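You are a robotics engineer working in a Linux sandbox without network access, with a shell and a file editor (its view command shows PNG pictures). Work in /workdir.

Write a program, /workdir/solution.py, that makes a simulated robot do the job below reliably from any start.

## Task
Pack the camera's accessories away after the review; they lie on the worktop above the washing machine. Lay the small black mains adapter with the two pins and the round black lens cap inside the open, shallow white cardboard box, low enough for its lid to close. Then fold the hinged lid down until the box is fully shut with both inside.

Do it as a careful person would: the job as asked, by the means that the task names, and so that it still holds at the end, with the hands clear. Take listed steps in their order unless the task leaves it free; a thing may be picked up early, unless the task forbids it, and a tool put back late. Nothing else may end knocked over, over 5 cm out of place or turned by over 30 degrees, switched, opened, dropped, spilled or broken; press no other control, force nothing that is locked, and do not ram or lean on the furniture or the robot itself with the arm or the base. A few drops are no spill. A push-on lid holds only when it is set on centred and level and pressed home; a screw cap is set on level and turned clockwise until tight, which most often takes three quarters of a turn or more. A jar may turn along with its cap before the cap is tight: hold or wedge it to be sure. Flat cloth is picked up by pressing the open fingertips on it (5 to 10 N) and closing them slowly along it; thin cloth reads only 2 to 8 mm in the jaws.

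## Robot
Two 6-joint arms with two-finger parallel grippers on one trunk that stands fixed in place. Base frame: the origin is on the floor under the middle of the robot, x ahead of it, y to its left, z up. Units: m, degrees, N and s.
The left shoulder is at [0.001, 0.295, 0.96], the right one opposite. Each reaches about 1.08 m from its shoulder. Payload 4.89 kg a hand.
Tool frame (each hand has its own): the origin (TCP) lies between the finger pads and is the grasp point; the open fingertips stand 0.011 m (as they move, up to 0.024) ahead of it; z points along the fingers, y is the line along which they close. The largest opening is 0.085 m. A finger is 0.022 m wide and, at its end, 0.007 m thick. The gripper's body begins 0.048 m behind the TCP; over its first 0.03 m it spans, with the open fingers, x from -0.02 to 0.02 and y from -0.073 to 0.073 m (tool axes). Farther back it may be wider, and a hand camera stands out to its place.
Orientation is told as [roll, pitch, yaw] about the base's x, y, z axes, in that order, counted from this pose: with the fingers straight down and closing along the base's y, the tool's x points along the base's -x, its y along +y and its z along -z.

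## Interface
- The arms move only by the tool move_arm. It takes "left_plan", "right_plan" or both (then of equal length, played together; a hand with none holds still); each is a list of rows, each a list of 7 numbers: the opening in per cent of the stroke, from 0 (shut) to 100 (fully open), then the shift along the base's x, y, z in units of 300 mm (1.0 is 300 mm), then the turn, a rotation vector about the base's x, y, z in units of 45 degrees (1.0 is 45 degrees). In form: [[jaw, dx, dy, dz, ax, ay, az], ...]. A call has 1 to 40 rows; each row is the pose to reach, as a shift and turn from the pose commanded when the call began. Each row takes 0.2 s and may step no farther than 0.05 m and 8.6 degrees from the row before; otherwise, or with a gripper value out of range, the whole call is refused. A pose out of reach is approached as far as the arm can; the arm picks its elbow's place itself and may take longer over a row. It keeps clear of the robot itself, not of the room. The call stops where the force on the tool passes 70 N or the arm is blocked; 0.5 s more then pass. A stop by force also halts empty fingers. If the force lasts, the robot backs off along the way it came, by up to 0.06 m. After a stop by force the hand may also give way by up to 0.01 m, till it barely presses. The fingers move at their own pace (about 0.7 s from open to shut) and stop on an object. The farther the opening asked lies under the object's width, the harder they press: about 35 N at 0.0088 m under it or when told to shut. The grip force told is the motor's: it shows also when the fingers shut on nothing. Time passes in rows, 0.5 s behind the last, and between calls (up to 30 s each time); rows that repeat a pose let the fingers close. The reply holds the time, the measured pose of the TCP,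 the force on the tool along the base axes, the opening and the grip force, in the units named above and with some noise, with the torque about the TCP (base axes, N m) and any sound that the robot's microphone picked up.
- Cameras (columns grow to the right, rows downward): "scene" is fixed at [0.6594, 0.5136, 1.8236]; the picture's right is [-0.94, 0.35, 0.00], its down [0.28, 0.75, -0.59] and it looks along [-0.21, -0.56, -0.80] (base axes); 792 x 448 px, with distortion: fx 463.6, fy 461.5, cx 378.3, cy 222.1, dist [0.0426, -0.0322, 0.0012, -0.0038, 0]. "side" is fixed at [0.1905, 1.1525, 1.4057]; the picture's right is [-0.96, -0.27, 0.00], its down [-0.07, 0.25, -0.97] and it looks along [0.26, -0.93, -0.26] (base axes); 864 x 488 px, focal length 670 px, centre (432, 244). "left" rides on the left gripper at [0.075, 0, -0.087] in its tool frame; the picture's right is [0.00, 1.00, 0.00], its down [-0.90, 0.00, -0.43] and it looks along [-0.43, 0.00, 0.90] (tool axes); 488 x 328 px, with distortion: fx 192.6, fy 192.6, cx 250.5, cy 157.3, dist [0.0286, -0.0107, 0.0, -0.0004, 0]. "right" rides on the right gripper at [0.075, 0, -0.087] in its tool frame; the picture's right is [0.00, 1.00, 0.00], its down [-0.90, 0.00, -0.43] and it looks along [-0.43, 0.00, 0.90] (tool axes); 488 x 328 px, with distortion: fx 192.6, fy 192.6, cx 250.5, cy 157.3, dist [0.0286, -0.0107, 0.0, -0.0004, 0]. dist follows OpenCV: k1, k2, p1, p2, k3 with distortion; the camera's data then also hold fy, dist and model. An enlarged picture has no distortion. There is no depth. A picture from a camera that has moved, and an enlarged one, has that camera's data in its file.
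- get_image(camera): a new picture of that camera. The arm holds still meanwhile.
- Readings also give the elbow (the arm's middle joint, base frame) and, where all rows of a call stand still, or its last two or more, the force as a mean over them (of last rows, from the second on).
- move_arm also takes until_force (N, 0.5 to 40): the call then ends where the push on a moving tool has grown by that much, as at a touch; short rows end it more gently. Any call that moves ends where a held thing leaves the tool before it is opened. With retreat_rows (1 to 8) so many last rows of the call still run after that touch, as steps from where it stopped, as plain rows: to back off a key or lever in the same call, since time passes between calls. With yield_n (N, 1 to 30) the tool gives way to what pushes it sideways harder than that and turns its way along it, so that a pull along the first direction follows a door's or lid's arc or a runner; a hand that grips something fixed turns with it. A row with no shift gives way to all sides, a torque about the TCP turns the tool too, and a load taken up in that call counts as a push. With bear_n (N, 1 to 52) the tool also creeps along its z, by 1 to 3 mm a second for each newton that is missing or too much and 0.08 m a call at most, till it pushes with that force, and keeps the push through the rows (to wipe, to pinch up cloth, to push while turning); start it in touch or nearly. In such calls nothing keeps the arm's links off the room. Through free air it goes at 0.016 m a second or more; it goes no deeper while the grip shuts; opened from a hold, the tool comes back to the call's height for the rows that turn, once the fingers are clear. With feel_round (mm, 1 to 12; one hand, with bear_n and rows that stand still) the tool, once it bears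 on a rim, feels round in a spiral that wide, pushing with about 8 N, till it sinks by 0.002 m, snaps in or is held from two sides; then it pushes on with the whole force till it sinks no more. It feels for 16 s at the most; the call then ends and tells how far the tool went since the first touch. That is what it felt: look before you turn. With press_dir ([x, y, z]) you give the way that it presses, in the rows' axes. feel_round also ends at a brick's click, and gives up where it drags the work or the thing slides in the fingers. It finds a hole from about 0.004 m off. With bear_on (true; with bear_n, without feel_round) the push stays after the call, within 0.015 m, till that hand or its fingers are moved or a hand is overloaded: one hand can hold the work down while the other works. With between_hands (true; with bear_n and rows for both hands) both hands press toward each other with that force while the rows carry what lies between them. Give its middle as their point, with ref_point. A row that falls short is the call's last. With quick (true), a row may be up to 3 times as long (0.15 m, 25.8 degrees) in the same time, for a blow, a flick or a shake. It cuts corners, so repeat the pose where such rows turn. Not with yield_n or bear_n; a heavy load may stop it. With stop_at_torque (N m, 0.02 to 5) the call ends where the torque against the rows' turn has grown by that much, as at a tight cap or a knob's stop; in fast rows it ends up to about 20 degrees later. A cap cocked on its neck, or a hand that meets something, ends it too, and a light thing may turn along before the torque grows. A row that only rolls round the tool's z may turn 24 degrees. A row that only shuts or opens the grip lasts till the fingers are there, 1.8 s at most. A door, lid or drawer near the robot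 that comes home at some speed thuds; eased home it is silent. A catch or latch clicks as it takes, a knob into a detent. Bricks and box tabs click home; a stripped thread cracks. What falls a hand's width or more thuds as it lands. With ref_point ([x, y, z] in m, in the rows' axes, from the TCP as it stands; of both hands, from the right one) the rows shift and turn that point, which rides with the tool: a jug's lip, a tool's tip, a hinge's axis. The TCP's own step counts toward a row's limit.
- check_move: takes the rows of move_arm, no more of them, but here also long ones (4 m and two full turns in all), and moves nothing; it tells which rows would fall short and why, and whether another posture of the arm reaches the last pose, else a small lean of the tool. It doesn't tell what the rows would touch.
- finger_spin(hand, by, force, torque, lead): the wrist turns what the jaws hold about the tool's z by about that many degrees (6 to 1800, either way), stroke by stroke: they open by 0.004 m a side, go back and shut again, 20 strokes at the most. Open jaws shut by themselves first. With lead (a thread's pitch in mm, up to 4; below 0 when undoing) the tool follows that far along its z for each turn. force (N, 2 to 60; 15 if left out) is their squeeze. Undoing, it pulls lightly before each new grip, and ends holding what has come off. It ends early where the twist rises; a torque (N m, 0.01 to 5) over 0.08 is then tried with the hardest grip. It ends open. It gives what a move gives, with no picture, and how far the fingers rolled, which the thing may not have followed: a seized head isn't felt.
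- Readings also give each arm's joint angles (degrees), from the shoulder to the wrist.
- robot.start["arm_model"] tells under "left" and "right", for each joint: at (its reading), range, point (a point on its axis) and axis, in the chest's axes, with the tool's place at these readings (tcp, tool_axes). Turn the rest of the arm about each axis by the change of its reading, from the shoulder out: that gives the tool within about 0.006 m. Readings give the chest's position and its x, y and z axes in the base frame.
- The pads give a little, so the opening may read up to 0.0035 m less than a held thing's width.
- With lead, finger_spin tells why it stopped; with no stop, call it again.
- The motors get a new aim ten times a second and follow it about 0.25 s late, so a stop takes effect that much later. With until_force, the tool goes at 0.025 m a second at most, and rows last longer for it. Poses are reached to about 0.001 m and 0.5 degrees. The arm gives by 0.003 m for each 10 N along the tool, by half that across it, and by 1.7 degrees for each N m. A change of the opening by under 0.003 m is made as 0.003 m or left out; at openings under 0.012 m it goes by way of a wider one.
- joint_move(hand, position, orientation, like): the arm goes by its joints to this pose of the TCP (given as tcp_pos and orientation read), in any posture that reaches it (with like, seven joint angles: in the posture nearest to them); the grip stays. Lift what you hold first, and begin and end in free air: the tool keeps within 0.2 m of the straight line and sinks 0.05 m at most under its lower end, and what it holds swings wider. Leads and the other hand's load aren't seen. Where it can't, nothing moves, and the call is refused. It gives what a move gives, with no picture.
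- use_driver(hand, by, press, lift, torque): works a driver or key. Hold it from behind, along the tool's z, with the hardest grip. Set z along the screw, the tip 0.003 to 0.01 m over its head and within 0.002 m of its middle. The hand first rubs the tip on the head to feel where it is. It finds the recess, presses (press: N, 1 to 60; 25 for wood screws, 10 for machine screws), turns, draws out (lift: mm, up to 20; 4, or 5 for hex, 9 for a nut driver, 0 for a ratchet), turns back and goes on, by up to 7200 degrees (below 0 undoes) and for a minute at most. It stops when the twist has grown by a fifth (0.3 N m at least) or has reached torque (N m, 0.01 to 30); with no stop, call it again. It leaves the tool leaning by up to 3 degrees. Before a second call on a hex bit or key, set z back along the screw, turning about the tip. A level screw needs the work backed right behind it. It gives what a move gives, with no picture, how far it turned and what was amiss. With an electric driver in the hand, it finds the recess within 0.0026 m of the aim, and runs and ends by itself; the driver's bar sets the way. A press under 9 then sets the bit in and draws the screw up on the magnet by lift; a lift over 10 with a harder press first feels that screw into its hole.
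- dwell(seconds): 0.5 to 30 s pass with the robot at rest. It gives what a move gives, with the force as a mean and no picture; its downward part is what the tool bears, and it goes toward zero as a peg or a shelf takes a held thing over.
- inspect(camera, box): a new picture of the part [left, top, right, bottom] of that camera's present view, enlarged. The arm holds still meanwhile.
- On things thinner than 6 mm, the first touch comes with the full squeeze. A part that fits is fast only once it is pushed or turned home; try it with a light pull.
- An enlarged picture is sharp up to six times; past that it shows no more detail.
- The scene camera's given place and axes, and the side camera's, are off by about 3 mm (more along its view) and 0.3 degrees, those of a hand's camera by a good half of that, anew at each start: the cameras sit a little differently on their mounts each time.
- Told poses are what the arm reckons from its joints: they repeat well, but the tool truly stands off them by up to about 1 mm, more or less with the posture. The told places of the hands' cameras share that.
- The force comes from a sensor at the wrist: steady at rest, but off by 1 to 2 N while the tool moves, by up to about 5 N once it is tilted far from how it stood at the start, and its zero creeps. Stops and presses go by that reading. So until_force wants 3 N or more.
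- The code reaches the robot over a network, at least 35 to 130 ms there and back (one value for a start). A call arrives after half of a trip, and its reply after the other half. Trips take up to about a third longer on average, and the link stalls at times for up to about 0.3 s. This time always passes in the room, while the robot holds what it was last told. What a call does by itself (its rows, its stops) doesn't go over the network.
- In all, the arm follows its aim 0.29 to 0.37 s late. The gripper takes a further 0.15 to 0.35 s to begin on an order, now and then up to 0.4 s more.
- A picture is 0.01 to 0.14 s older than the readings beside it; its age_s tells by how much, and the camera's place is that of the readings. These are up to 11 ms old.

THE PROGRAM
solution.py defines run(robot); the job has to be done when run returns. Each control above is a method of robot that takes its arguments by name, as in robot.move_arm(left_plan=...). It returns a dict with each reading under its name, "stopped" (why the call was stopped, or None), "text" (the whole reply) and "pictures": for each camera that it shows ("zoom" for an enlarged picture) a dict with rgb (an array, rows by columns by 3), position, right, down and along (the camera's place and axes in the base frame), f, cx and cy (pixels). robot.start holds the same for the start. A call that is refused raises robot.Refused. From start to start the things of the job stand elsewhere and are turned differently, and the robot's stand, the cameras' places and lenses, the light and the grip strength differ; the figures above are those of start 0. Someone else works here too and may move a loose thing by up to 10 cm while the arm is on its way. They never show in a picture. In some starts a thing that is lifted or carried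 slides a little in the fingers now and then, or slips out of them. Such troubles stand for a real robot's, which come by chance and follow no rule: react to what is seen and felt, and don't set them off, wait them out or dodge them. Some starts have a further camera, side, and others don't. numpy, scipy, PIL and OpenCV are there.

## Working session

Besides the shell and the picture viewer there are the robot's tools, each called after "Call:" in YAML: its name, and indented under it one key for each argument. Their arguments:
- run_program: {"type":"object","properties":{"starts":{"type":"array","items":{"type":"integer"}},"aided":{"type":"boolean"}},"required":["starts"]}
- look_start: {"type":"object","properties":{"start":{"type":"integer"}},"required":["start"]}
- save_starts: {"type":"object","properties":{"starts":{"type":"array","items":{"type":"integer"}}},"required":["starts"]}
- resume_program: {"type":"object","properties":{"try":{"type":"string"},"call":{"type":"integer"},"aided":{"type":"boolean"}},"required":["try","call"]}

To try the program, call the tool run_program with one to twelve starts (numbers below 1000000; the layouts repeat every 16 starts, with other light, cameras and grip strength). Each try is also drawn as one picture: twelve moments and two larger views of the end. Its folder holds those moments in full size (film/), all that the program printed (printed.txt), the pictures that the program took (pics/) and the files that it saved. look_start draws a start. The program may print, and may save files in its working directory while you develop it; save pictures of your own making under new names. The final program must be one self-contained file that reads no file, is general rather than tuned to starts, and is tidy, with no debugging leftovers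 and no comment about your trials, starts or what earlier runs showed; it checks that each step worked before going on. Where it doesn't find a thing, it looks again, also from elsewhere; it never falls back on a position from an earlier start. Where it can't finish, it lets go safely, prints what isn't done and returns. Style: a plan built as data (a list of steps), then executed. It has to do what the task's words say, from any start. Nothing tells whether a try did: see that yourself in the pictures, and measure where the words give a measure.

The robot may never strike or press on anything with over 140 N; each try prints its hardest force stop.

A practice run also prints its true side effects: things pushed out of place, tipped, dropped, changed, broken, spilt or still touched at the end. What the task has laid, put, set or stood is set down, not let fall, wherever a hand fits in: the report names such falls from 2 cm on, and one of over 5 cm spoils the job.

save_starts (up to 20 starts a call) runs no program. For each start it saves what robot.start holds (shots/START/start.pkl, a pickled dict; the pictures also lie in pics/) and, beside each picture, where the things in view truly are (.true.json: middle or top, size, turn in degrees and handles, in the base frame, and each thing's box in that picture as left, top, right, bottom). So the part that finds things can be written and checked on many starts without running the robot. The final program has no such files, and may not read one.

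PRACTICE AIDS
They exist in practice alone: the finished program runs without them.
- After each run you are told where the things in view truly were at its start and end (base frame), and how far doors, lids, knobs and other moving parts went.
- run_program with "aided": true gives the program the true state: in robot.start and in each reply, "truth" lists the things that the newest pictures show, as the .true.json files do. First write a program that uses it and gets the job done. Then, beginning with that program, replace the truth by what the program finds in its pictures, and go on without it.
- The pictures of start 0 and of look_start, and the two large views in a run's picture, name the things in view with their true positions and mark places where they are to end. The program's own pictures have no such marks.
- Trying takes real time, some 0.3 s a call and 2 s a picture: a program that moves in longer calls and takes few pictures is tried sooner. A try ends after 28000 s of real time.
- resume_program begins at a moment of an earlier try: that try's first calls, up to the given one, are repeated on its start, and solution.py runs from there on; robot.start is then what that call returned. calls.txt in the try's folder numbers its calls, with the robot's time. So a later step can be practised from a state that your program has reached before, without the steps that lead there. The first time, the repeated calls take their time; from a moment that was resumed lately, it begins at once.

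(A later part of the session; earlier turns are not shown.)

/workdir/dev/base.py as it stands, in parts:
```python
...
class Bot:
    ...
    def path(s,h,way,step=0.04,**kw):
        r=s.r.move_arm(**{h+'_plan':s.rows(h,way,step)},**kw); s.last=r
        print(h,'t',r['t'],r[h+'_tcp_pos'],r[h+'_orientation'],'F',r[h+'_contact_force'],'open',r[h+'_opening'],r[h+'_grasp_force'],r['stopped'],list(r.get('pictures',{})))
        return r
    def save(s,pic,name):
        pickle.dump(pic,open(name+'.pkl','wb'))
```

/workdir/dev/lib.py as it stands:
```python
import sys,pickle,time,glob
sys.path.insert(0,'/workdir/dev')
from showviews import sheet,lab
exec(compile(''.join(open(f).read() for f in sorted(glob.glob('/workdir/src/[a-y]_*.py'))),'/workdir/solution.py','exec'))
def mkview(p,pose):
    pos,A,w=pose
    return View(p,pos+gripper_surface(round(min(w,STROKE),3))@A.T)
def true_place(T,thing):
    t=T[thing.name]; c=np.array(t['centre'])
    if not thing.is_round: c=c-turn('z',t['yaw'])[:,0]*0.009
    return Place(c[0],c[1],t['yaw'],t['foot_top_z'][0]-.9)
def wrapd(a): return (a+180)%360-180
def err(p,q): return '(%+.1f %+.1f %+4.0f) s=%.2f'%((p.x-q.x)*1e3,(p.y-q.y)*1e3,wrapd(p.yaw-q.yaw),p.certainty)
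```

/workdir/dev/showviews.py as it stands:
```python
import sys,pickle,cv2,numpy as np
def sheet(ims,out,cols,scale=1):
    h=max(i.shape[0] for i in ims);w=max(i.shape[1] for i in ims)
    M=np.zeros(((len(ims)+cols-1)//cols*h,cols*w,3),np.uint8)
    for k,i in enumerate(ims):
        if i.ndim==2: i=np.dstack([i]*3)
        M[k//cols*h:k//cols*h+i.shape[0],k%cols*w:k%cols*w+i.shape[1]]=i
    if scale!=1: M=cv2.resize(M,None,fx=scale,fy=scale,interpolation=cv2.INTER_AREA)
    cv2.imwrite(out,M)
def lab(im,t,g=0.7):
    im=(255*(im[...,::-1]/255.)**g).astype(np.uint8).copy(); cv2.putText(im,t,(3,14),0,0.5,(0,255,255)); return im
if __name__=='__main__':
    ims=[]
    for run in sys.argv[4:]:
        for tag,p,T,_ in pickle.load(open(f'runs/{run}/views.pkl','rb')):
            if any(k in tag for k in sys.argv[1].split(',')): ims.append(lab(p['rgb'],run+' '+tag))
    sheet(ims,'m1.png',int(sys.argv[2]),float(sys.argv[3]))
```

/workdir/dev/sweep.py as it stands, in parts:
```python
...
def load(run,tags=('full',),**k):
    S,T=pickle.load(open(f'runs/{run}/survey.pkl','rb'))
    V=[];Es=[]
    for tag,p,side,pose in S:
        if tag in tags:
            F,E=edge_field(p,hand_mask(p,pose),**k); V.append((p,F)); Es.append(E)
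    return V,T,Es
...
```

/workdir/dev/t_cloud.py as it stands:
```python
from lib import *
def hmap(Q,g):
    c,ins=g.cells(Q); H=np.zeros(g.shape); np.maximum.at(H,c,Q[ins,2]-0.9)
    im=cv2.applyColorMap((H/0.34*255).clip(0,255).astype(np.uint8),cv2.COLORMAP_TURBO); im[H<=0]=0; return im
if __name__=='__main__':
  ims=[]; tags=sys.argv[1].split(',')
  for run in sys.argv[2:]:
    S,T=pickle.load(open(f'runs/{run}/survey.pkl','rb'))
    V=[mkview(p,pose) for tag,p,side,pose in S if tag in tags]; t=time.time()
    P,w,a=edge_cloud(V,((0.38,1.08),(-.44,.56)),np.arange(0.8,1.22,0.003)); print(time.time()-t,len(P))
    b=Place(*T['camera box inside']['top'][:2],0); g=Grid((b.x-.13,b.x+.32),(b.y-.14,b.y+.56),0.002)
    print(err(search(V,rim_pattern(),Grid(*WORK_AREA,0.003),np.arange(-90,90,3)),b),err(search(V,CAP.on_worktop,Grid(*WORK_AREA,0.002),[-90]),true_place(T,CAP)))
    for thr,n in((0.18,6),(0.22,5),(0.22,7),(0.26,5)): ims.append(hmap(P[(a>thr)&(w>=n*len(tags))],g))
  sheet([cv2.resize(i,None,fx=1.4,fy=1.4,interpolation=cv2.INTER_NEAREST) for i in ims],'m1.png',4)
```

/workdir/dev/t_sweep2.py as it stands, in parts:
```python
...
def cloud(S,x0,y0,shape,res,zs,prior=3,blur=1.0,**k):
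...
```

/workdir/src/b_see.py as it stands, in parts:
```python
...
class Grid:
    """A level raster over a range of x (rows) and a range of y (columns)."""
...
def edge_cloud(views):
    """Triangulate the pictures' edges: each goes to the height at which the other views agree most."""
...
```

Call:
run_program:
  starts: [5,7,8,3]
  aided: true

```text
start 5: the program ran to its end; ended at 80 s after 69 calls; force stops 0; side effects: none; picture: runs/017_start5/film.png
truly, at the start (base frame, m): mains adapter middle [0.579, 0.138, 0.912], turned 172.0 degrees; camera box inside top [0.6, -0.21, 0.903], turned -90.0 degrees; lens cap middle [0.72, 0.16, 0.905], turned -90.0 degrees; camera box lid middle [0.7, -0.211, 1.026], turned to 98.0 degrees (shut 0.0, open 150.0); latte mug middle [0.571, -0.007, 0.964], turned 166.0 degrees; tea mug middle [0.641, 0.048, 0.954], turned 167.0 degrees; tumbler middle [0.62, 0.225, 0.946], turned -90.0 degrees; left heat dial middle [0.812, -0.046, 1.192], turned to 0.0 degrees (shut 0.0, open 300.0); right heat dial middle [0.8, -0.262, 1.192], turned to 0.0 degrees (shut 0.0, open 300.0); fryer timer dial middle [0.806, -0.154, 1.192], turned to 0.0 degrees (shut 0.0, open 300.0); camera box middle [0.6, -0.21, 0.918], turned -90.0 degrees; guide leaflet middle [0.6, -0.155, 0.904], its own corners [[0.548, -0.123, 0.904], [0.552, -0.193, 0.904], [0.652, -0.187, 0.904], [0.648, -0.118, 0.904]], 100% lying open; soap drawer middle [0.543, 0.154, 0.791], slid to 0.0 (shut 0.0, open 0.19)
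truly, at the end (base frame, m): mains adapter middle [0.579, 0.138, 0.912], turned 172.0 degrees; camera box inside top [0.6, -0.21, 0.903], turned -90.0 degrees; lens cap middle [0.72, 0.16, 0.905], turned -90.0 degrees; camera box lid middle [0.7, -0.211, 1.026], turned to 98.0 degrees (shut 0.0, open 150.0); right heat dial middle [0.8, -0.262, 1.192], turned to 0.0 degrees (shut 0.0, open 300.0); tumbler middle [0.62, 0.225, 0.946], turned -90.0 degrees; camera box middle [0.6, -0.21, 0.918], turned -90.0 degrees; fryer timer dial middle [0.806, -0.154, 1.192], turned to 0.0 degrees (shut 0.0, open 300.0); right fryer drawer middle [0.818, -0.271, 0.996], slid to 0.0 (shut 0.0, open 0.2); guide leaflet middle [0.6, -0.155, 0.904], its own corners [[0.548, -0.123, 0.904], [0.552, -0.193, 0.904], [0.652, -0.187, 0.904], [0.648, -0.118, 0.904]], 100% lying open
truly, parts that move: camera box lid turns from 0 (shut) to 150 (open) degrees: 98 at the start, 98 to 98 on the way, 98 at the end; left heat dial turns from 0 (shut) to 300 (open) degrees: 0 at the start, 0 to 0 on the way, 0 at the end; right heat dial turns from 0 (shut) to 300 (open) degrees: 0 at the start, 0 to 0 on the way, 0 at the end; fryer timer dial turns from 0 (shut) to 300 (open) degrees: 0 at the start, 0 to 0 on the way, 0 at the end; soap drawer slides from 0 (shut) to 190 (open) mm: 0 at the start, 0 to 0 on the way, 0 at the end; left fryer drawer slides from 0 (shut) to 200 (open) mm: 0 at the start, 0 to 0 on the way, 0 at the end; right fryer drawer slides from 0 (shut) to 200 (open) mm: 0 at the start, 0 to 0 on the way, 0 at the end; tap spout turns from 0 (shut) to 60 (open) degrees: 0 at the start, 0 to 0 on the way, 0 at the end
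Trying to set the adapter in a clear place beside the cap: there is no clear way to grip and carry the mains adapter.
Trying to set the adapter in a clear place beside the cap: there is no clear way to grip and carry the mains adapter.
Trying to set the adapter in a clear place beside the cap: there is no clear way to grip and carry the mains adapter.
Trying to set the adapter in a clear place beside the cap: there is no clear way to grip and carry the mains adapter.
Trying to set the adapter in a clear place beside the cap: there is no clear way to grip and carry the mains adapter.
Not done: set the adapter in a clear place beside the cap; rest the cap on the adapter for a deep grip; lay the cap in the box; lay the adapter in the box; fold the lid down; make sure that the box is shut.

start 7: the program ran to its end; ended at 81 s after 69 calls; force stops 0; side effects: none; picture: runs/017_start7/film.png
truly, at the start (base frame, m): mains adapter middle [0.569, 0.117, 0.912], turned -103.0 degrees; camera box inside top [0.65, -0.21, 0.903], turned -90.0 degrees; lens cap middle [0.77, 0.16, 0.905], turned -90.0 degrees; camera box lid middle [0.75, -0.211, 1.026], turned to 98.0 degrees (shut 0.0, open 150.0); latte mug middle [0.621, -0.007, 0.964], turned 166.0 degrees
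truly, at the end (base frame, m): mains adapter middle [0.569, 0.117, 0.912], turned -103.0 degrees; camera box inside top [0.65, -0.21, 0.903], turned -90.0 degrees; lens cap middle [0.77, 0.16, 0.905], turned -90.0 degrees; camera box lid middle [0.75, -0.211, 1.026], turned to 98.0 degrees (shut 0.0, open 150.0); right heat dial middle [0.85, -0.262, 1.192], turned to 0.0 degrees (shut 0.0, open 300.0); tumbler middle [0.67, 0.225, 0.946], turned -90.0 degrees; camera box middle [0.65, -0.21, 0.918], turned -90.0 degrees
truly, parts that move: camera box lid turns from 0 (shut) to 150 (open) degrees: 98 at the start, 98 to 98 on the way, 98 at the end; left heat dial turns from 0 (shut) to 300 (open) degrees: 0 at the start, 0 to 0 on the way, 0 at the end; fryer timer dial turns from 0 (shut) to 300 (open) degrees: 0 at the start, 0 to 0 on the way, 0 at the end; right heat dial turns from 0 (shut) to 300 (open) degrees: 0 at the start, 0 to 0 on the way, 0 at the end; left fryer drawer slides from 0 (shut) to 200 (open) mm: 0 at the start, 0 to 0 on the way, 0 at the end; right fryer drawer slides from 0 (shut) to 200 (open) mm: 0 at the start, 0 to 0 on the way, 0 at the end; tap spout turns from 0 (shut) to 60 (open) degrees: 0 at the start, 0 to 0 on the way, 0 at the end; washer wall switch turns from -10 (shut) to 10 (open) degrees: 10 at the start, 10 to 10 on the way, 10 at the end
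Trying to set the adapter in a clear place beside the cap: there is no clear way to grip and carry the mains adapter.
Trying to set the adapter in a clear place beside the cap: there is no clear way to grip and carry the mains adapter.
Trying to set the adapter in a clear place beside the cap: there is no clear way to grip and carry the mains adapter.
Trying to set the adapter in a clear place beside the cap: there is no clear way to grip and carry the mains adapter.
Trying to set the adapter in a clear place beside the cap: there is no clear way to grip and carry the mains adapter.
Not done: set the adapter in a clear place beside the cap; rest the cap on the adapter for a deep grip; lay the cap in the box; lay the adapter in the box; fold the lid down; make sure that the box is shut.

start 8: the program ran to its end; ended at 512 s after 266 calls; force stops 0; side effects: none; picture: runs/017_start8/film.png
truly, at the start (base frame, m): mains adapter middle [0.536, 0.249, 0.912], turned -56.0 degrees; camera box inside top [0.6, -0.11, 0.903], turned -90.0 degrees; lens cap middle [0.72, 0.26, 0.905], turned -90.0 degrees; camera box lid middle [0.7, -0.111, 1.026], turned to 98.0 degrees (shut 0.0, open 150.0); camera box middle [0.6, -0.11, 0.918], turned -90.0 degrees; right heat dial middle [0.8, -0.162, 1.192], turned to 0.0 degrees (shut 0.0, open 300.0); guide leaflet middle [0.6, -0.055, 0.904], its own corners [[0.548, -0.023, 0.904], [0.552, -0.093, 0.904], [0.652, -0.087, 0.904], [0.648, -0.018, 0.904]], 100% lying open; fryer timer dial middle [0.806, -0.054, 1.192], turned to 0.0 degrees (shut 0.0, open 300.0); latte mug middle [0.571, 0.093, 0.964], turned 166.0 degrees; left heat dial middle [0.812, 0.054, 1.192], turned to 0.0 degrees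 (shut 0.0, open 300.0); right fryer drawer middle [0.818, -0.171, 0.996], slid to 0.0 (shut 0.0, open 0.2); tea mug middle [0.641, 0.148, 0.954], turned 167.0 degrees
truly, at the end (base frame, m): mains adapter middle [0.591, -0.073, 0.916], turned -90.0 degrees; camera box inside top [0.6, -0.11, 0.903], turned -90.0 degrees; lens cap middle [0.596, -0.136, 0.908], turned -94.0 degrees; camera box lid middle [0.6, -0.11, 0.939], turned to -0.0 degrees (shut 0.0, open 150.0); tumbler middle [0.619, 0.324, 0.946], turned -90.0 degrees; right heat dial middle [0.8, -0.162, 1.192], turned to 0.0 degrees (shut 0.0, open 300.0); tea mug middle [0.641, 0.148, 0.954], turned 167.0 degrees; latte mug middle [0.571, 0.093, 0.964], turned 166.0 degrees
truly, parts that move: camera box lid turns from 0 (shut) to 150 (open) degrees: 98 at the start, -0 to 98 on the way, -0 at the end; right heat dial turns from 0 (shut) to 300 (open) degrees: 0 at the start, 0 to 0 on the way, 0 at the end; fryer timer dial turns from 0 (shut) to 300 (open) degrees: 0 at the start, 0 to 0 on the way, 0 at the end; left heat dial turns from 0 (shut) to 300 (open) degrees: 0 at the start, 0 to 0 on the way, 0 at the end; right fryer drawer slides from 0 (shut) to 200 (open) mm: 0 at the start, 0 to 0 on the way, 0 at the end; left fryer drawer slides from 0 (shut) to 200 (open) mm: 0 at the start, 0 to 0 on the way, 0 at the end; tap spout turns from 0 (shut) to 60 (open) degrees: 0 at the start, 0 to 0 on the way, 0 at the end; soap drawer slides from 0 (shut) to 190 (open) mm: 0 at the start, 0 to 0 on the way, 0 at the end
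Trying to lay the adapter in the box: the mains adapter is not where it was set down.
Trying to lay the adapter in the box: the fingers did not close on the mains adapter.
Done.

start 3: the program ran to its end; ended at 342 s after 193 calls; force stops 0; side effects: none; picture: runs/017_start3/film.png
truly, at the start (base frame, m): mains adapter middle [0.633, 0.147, 0.912], turned 1.0 degrees; camera box inside top [0.7, -0.16, 0.903], turned -90.0 degrees; lens cap middle [0.82, 0.21, 0.905], turned -90.0 degrees; camera box lid middle [0.8, -0.161, 1.026], turned to 98.0 degrees (shut 0.0, open 150.0)
truly, at the end (base frame, m): mains adapter middle [0.689, -0.099, 0.916], turned 79.0 degrees; camera box inside top [0.7, -0.16, 0.903], turned -90.0 degrees; lens cap middle [0.69, -0.178, 0.908], turned -129.0 degrees; camera box lid middle [0.7, -0.16, 0.939], turned to -0.0 degrees (shut 0.0, open 150.0); tumbler middle [0.72, 0.275, 0.946], turned -90.0 degrees
truly, parts that move: camera box lid turns from 0 (shut) to 150 (open) degrees: 98 at the start, -0 to 98 on the way, -0 at the end; fryer timer dial turns from 0 (shut) to 300 (open) degrees: 0 at the start, 0 to 0 on the way, 0 at the end; left heat dial turns from 0 (shut) to 300 (open) degrees: 0 at the start, 0 to 0 on the way, 0 at the end; right heat dial turns from 0 (shut) to 300 (open) degrees: 0 at the start, 0 to 0 on the way, 0 at the end; left fryer drawer slides from 0 (shut) to 200 (open) mm: 0 at the start, 0 to 0 on the way, 0 at the end; right fryer drawer slides from 0 (shut) to 200 (open) mm: 0 at the start, 0 to 0 on the way, 0 at the end; tap spout turns from 0 (shut) to 60 (open) degrees: 0 at the start, 0 to 0 on the way, 0 at the end; soap drawer slides from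 0 (shut) to 190 (open) mm: 0 at the start, 0 to 0 on the way, 0 at the end
Done.
```

```bash
cd /workdir; grep -v '^[0-9]*   [lr] ' runs/017_start8/log.txt | cut -c1-130;  grep -v '^[0-9]*   [lr] ' runs/017_start3/log.txt | cut -c1-130; for s in 5 7; do grep -v '^[0-9]*   [lr] ' runs/017_start$s/log.txt | cut -c1-130; done
cat > dev/t_fix.py <<'E'
from lib import *
from t_cloud import hmap
import os
ims=[]
for run in sys.argv[1:]:
    V,EV=pickle.load(open(f'runs/{run}/looks.pkl','rb')); T=EV[0][2]
    f=f'runs/{run}/cloud.npy'
    if not os.path.exists(f): np.save(f,edge_cloud([mkview(*V[n]) for n in EV[0][1]]))
    P=np.load(f); b=T['camera box']['centre']; g=Grid((b[0]-.2,b[0]+.36),(b[1]-.14,b[1]+.62),0.002)
    im=hmap(P,g); cv2.putText(im,run,(3,14),0,0.45,(0,255,255)); ims.append(im)
sheet(ims,'m1.png',4)
E
python dev/t_fix.py 017_start{5,7,8,3}
```

```text
33 BOX (0.5991 -0.1089 0 L0.000 c1.95) 98.0 [0.6, -0.11, 0.918] -90.0 98.0
33 SEE lens cap 36 (0.7183 0.2583 0 L0.000 c1.39) err -1.7 -1.7 yaw +0 L0.000 tilt 0
33 SEE mains adapter 36 (0.5281 0.2547 306 L0.000 c1.90) err -2.9 -1.8 yaw +2 L0.000 tilt 0
66 SEE lens cap 3 (0.7189 0.2589 0 L0.000 c2.05) err -1.1 -1.1 yaw +0 L0.000 tilt 0
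71 SEE mains adapter 3 (0.5313 0.2549 302 L0.000 c1.45) err +0.3 -1.5 yaw -2 L0.000 tilt 0
71 CARRY mains adapter lean -25 yaw -58>-148 cost 5.6 toll 1.5 clear 16 top 1.002 (0.8033 0.2709 -148 L0.000 c0.00)
86 EARLY -0.3
101 EARLY 0.2
114 SEE mains adapter 3 (0.8050 0.2734 214 L0.000 c1.66) err -0.6 +1.5 yaw +1 L0.000 tilt 0
120 SEE lens cap 3 (0.7195 0.2587 0 L0.000 c1.66) err -0.5 -1.3 yaw +0 L0.000 tilt 0
120 CARRY lens cap lean 0 yaw 15>30 cost 1.7 toll 0.0 clear 16 top 0.959 (0.8050 0.2734 214 L0.024 c1.66)
136 EARLY 0.2
150 EARLY -24.2
159 SEE lens cap 3 (0.8041 0.2717 0 L0.000 c1.85) err -0.9 -1.3 yaw +0 L0.000 tilt 0
164 SEE mains adapter 3 (0.7250 0.1934 0 L0.000 c-1.00) err -112.6 -142.5 yaw +147 L0.000 tilt 0
169 SEE mains adapter 3 (0.8360 0.3343 211 L0.000 c2.19) err -1.5 -1.6 yaw -2 L0.000 tilt 0
169 CARRY mains adapter lean -40 yaw -149>-104 cost 6.5 toll 3.7 clear 26 top 1.001 (0.7640 0.3503 -104 L0.000 c0.00)
191 EARLY 2.2
202 EARLY -1.2
213 SEE mains adapter 3 (0.7644 0.3516 256 L0.000 c1.96) err -0.6 -1.2 yaw -1 L0.000 tilt 0
219 SEE lens cap 3 (0.8047 0.2715 0 L0.000 c1.88) err -0.3 -1.5 yaw +0 L0.000 tilt 0
219 CARRY lens cap lean 0 yaw -15>-15 cost 2.2 toll 0.0 clear 16 top 0.959 (0.7644 0.3516 256 L0.024 c1.96)
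235 EARLY -0.0
245 EARLY -0.1
253 SEE lens cap 3 (0.7627 0.3499 0 L0.024 c1.40) err -1.3 -2.1 yaw +0 L0.024 tilt 0
261 BOX (0.5995 -0.1079 -0 L0.000 c2.21) 97.0 [0.6, -0.11, 0.918] -90.0 98.0
273 SEE lens cap 3 (0.7625 0.3497 0 L0.024 c1.36) err -1.5 -2.3 yaw +0 L0.024 tilt 0
273 CARRY lens cap lean -10 yaw 75>60 cost 7.0 toll 0.8 clear 20 top 1.077 (0.5945 -0.1383 60 L0.003 c0.00)
290 EARLY 0.1
304 EARLY 0.0
318 BOX (0.5992 -0.1082 -0 L0.000 c2.28) 97.25 [0.6, -0.11, 0.918] -90.0 97.9
318 SEE lens cap 3 (0.5952 -0.1370 0 L0.003 c1.91) err -0.8 -1.0 yaw +0 L0.004 tilt 0
330 SEE mains adapter 3 (0.7647 0.3520 256 L0.000 c2.14) err -0.3 -0.7 yaw -1 L0.000 tilt 0
330 CARRY mains adapter lean 0 yaw 76>91 cost 5.2 toll 0.0 clear 18 top 1.095 (0.5887 -0.0480 271 L0.003 c0.00)
351 EARLY 0.1
365 EARLY 4.4
377 BOX (0.5995 -0.1079 -0 L0.000 c2.30) 97.0 [0.6, -0.11, 0.918] -90.0 97.9
377 SEE lens cap 3 (0.5955 -0.1367 0 L0.003 c1.93) err -0.5 -0.7 yaw +0 L0.004 tilt 0
377 SEE mains adapter 3 (0.5181 0.0252 90 L0.000 c1.40) err -70.7 +72.2 yaw +179 L0.004 tilt 0
377 CARRY mains adapter lean 0 yaw 90>90 cost 15.1 toll 1.7 clear 8 top 1.000 (0.5901 -0.0628 90 L0.003 c0.00)
400 EARLY -0.3
416 BOX (0.5992 -0.1075 0 L0.000 c2.18) 97.25 [0.6, -0.11, 0.918] -90.0 97.9
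416 SEE lens cap 3 (0.5952 -0.1363 0 L0.003 c1.96) err -0.8 -0.3 yaw +0 L0.004 tilt 0
428 SEE mains adapter 3 (0.5050 0.0285 86 L0.000 c0.76) err -83.9 +75.5 yaw +175 L0.004 tilt 0
433 SEE mains adapter 3 (0.5912 -0.0479 90 L0.003 c1.20) err +2.3 -0.9 yaw +179 L0.004 tilt 0
433 CARRY mains adapter lean 0 yaw 90>90 cost 1.8 toll 0.1 clear 28 top 0.963 (0.5912 -0.0639 90 L0.003 c0.00)
451 EARLY 1.8
460 EARLY 1.7
474 BOX (0.5996 -0.1078 -0 L0.000 c2.23) 97.0 [0.6, -0.11, 0.918] -90.0 97.8
474 SEE lens cap 3 (0.5956 -0.1366 0 L0.003 c1.91) err -0.4 -0.6 yaw +0 L0.004 tilt 0
474 SEE mains adapter 3 (0.5909 -0.0639 88 L0.003 c1.66) err -0.1 +0.1 yaw +178 L0.004 tilt 0
508 EARLY -1.8
33 BOX (0.6971 -0.1590 -0 L0.000 c2.62) 98.75 [0.7, -0.16, 0.918] -90.0 98.0
33 SEE lens cap 36 (0.8176 0.2083 0 L0.000 c1.15) err -2.4 -1.7 yaw +0 L0.000 tilt 0
33 SEE mains adapter 36 (0.6208 0.1447 2 L0.000 c1.47) err -3.2 -2.2 yaw +1 L0.000 tilt 0
65 SEE lens cap 3 (0.8182 0.2074 0 L0.000 c2.02) err -1.8 -2.6 yaw +0 L0.000 tilt 0
71 SEE mains adapter 3 (0.6211 0.1442 2 L0.000 c1.99) err -2.9 -2.6 yaw +1 L0.000 tilt 0
71 CARRY mains adapter lean 0 yaw 2>-73 cost 6.6 toll 0.8 clear 16 top 0.939 (0.6771 0.1762 -73 L0.000 c0.00)
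87 EARLY -0.1
98 EARLY -0.1
107 SEE mains adapter 3 (0.6752 0.1713 288 L0.000 c1.88) err -3.2 -2.3 yaw +1 L0.000 tilt 0
115 SEE lens cap 3 (0.8188 0.2073 0 L0.000 c2.00) err -1.2 -2.7 yaw +0 L0.000 tilt 0
115 CARRY mains adapter lean 10 yaw -72>-12 cost 5.9 toll 1.2 clear 15 top 0.964 (0.9072 0.2273 -12 L0.000 c0.00)
130 EARLY -0.1
142 EARLY 0.1
149 SEE mains adapter 3 (0.9036 0.2259 347 L0.000 c1.75) err -2.6 -0.9 yaw -1 L0.000 tilt 0
156 SEE lens cap 3 (0.8186 0.2071 0 L0.000 c1.99) err -1.4 -2.9 yaw +0 L0.000 tilt 0
156 CARRY lens cap lean 10 yaw 15>-15 cost 2.3 toll 0.4 clear 16 top 0.960 (0.9036 0.2259 347 L0.024 c1.75)
172 EARLY 0.3
182 EARLY 1.6
189 SEE lens cap 3 (0.9049 0.2227 0 L0.024 c1.57) err -1.1 -2.3 yaw +0 L0.024 tilt 0
199 BOX (0.6982 -0.1593 -0 L0.000 c2.97) 98.5 [0.7, -0.16, 0.918] -90.0 98.0
210 SEE lens cap 3 (0.9047 0.2225 0 L0.024 c1.39) err -1.3 -2.5 yaw +0 L0.024 tilt 0
210 CARRY lens cap lean 10 yaw -15>-30 cost 7.1 toll 1.2 clear 29 top 1.077 (0.6887 -0.1775 -30 L0.003 c0.00)
224 EARLY 0.4
238 EARLY -0.1
251 BOX (0.6979 -0.1589 -0 L0.000 c3.01) 98.75 [0.7, -0.16, 0.918] -90.0 97.9
251 SEE lens cap 3 (0.6879 -0.1779 0 L0.003 c1.96) err -2.1 +0.1 yaw +0 L0.004 tilt 0
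263 SEE mains adapter 3 (0.9032 0.2254 349 L0.000 c1.53) err -3.0 -1.5 yaw +1 L0.000 tilt 0
263 CARRY mains adapter lean 10 yaw -11>79 cost 7.2 toll 0.1 clear 20 top 1.096 (0.6872 -0.1106 79 L0.003 c0.00)
278 EARLY -0.3
293 EARLY 3.4
305 BOX (0.6975 -0.1586 -0 L0.000 c2.90) 98.75 [0.7, -0.16, 0.918] -90.0 97.9
305 SEE lens cap 3 (0.6882 -0.1776 0 L0.003 c1.94) err -1.8 +0.4 yaw +0 L0.004 tilt 0
305 SEE mains adapter 3 (0.6851 -0.1065 80 L0.003 c1.78) err -2.2 +1.4 yaw +1 L0.004 tilt 0
338 EARLY -1.5
32 BOX (0.5964 -0.2063 -0 L0.000 c1.69) 98.0 [0.6, -0.21, 0.918] -90.0 98.0
32 SEE lens cap 36 (0.7183 0.1589 0 L0.000 c1.09) err -1.7 -1.1 yaw +0 L0.000 tilt 0
32 SEE mains adapter 36 (0.5927 0.1361 173 L0.000 c0.93) err +4.7 -0.7 yaw +1 L0.000 tilt 0
65 SEE lens cap 3 (0.7189 0.1602 0 L0.000 c1.70) err -1.1 +0.2 yaw +0 L0.000 tilt 0
70 SEE mains adapter 3 (0.5944 0.1341 170 L0.000 c1.27) err +6.5 -2.6 yaw -2 L0.000 tilt 0
34 BOX (0.6524 -0.2103 0 L0.000 c1.44) 97.5 [0.65, -0.21, 0.918] -90.0 98.0
34 SEE lens cap 36 (0.7650 0.1610 0 L0.000 c1.13) err -5.0 +1.0 yaw +0 L0.000 tilt 0
34 SEE mains adapter 36 (0.5741 0.1221 256 L0.000 c0.93) err +3.0 -3.7 yaw -1 L0.000 tilt 0
66 SEE lens cap 3 (0.7663 0.1615 0 L0.000 c1.85) err -3.7 +1.5 yaw +0 L0.000 tilt 0
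71 SEE mains adapter 3 (0.5676 0.1276 256 L0.000 c1.98) err -3.4 +1.8 yaw -1 L0.000 tilt 0
```

View /workdir/m1.png

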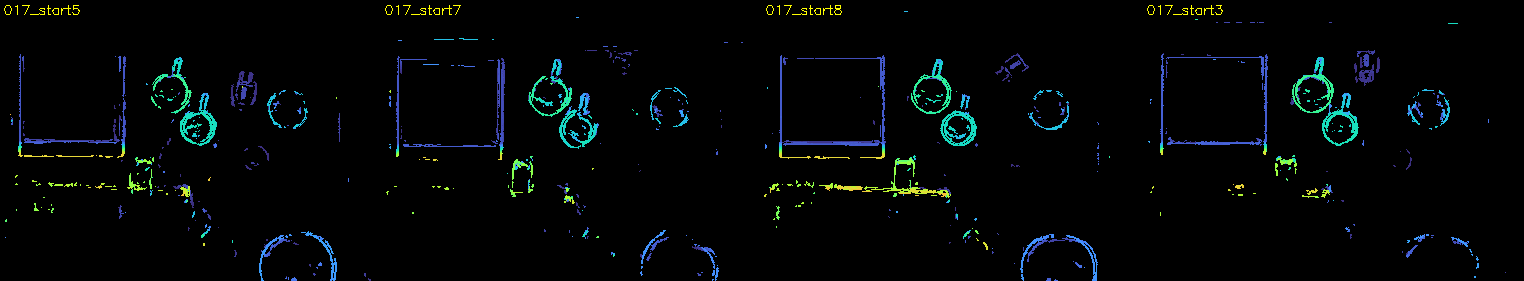

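```bash
cd /workdir; python - <<'E'
import sys; sys.path.insert(0,'dev')
from lib import *
ims=[]
for run in ('017_start7','017_start3'):
    V,EV=pickle.load(open(f'runs/{run}/looks.pkl','rb'))
    for n in (4,28,24,34): ims.append(lab(V[n][0]['rgb'],f'{run} {n}'))
sheet(ims,'m1.png',4,0.8)
E
```

```text
(no output)
```

View /workdir/m1.png

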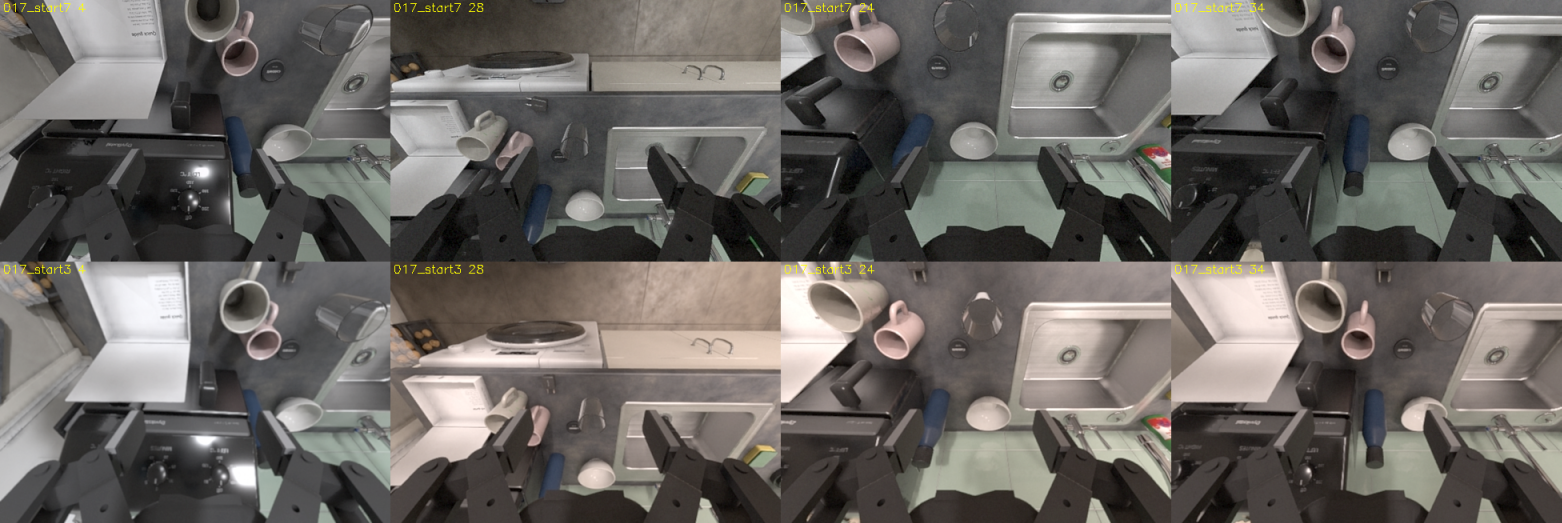

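```bash
cd /workdir; python - <<'E'
import sys; sys.path.insert(0,'dev')
from lib import *
ims=[]
for run in ('016_start0','017_start5','017_start7','017_start3','017_start8'):
    V,EV=pickle.load(open(f'runs/{run}/looks.pkl','rb'))
    ev=[e for e in EV if len(e[1])==3]
    a=[e for e in ev if e[0][0]=='m']; c=[e for e in ev if e[0][0]=='l' and e[2]['lens cap']['centre'][2]>.92]
    pick=[a[0][1][0],a[0][1][1]]+([c[0][1][0]] if c else [])+([a[-1 if run!='017_start8' else -4][1][1]] if len(a)>1 else [])
    for n in pick: ims.append(lab(V[n][0]['rgb'],f'{run} {n}'))
sheet(ims,'m1.png',4,0.8)
E
```

```text
(no output)
```

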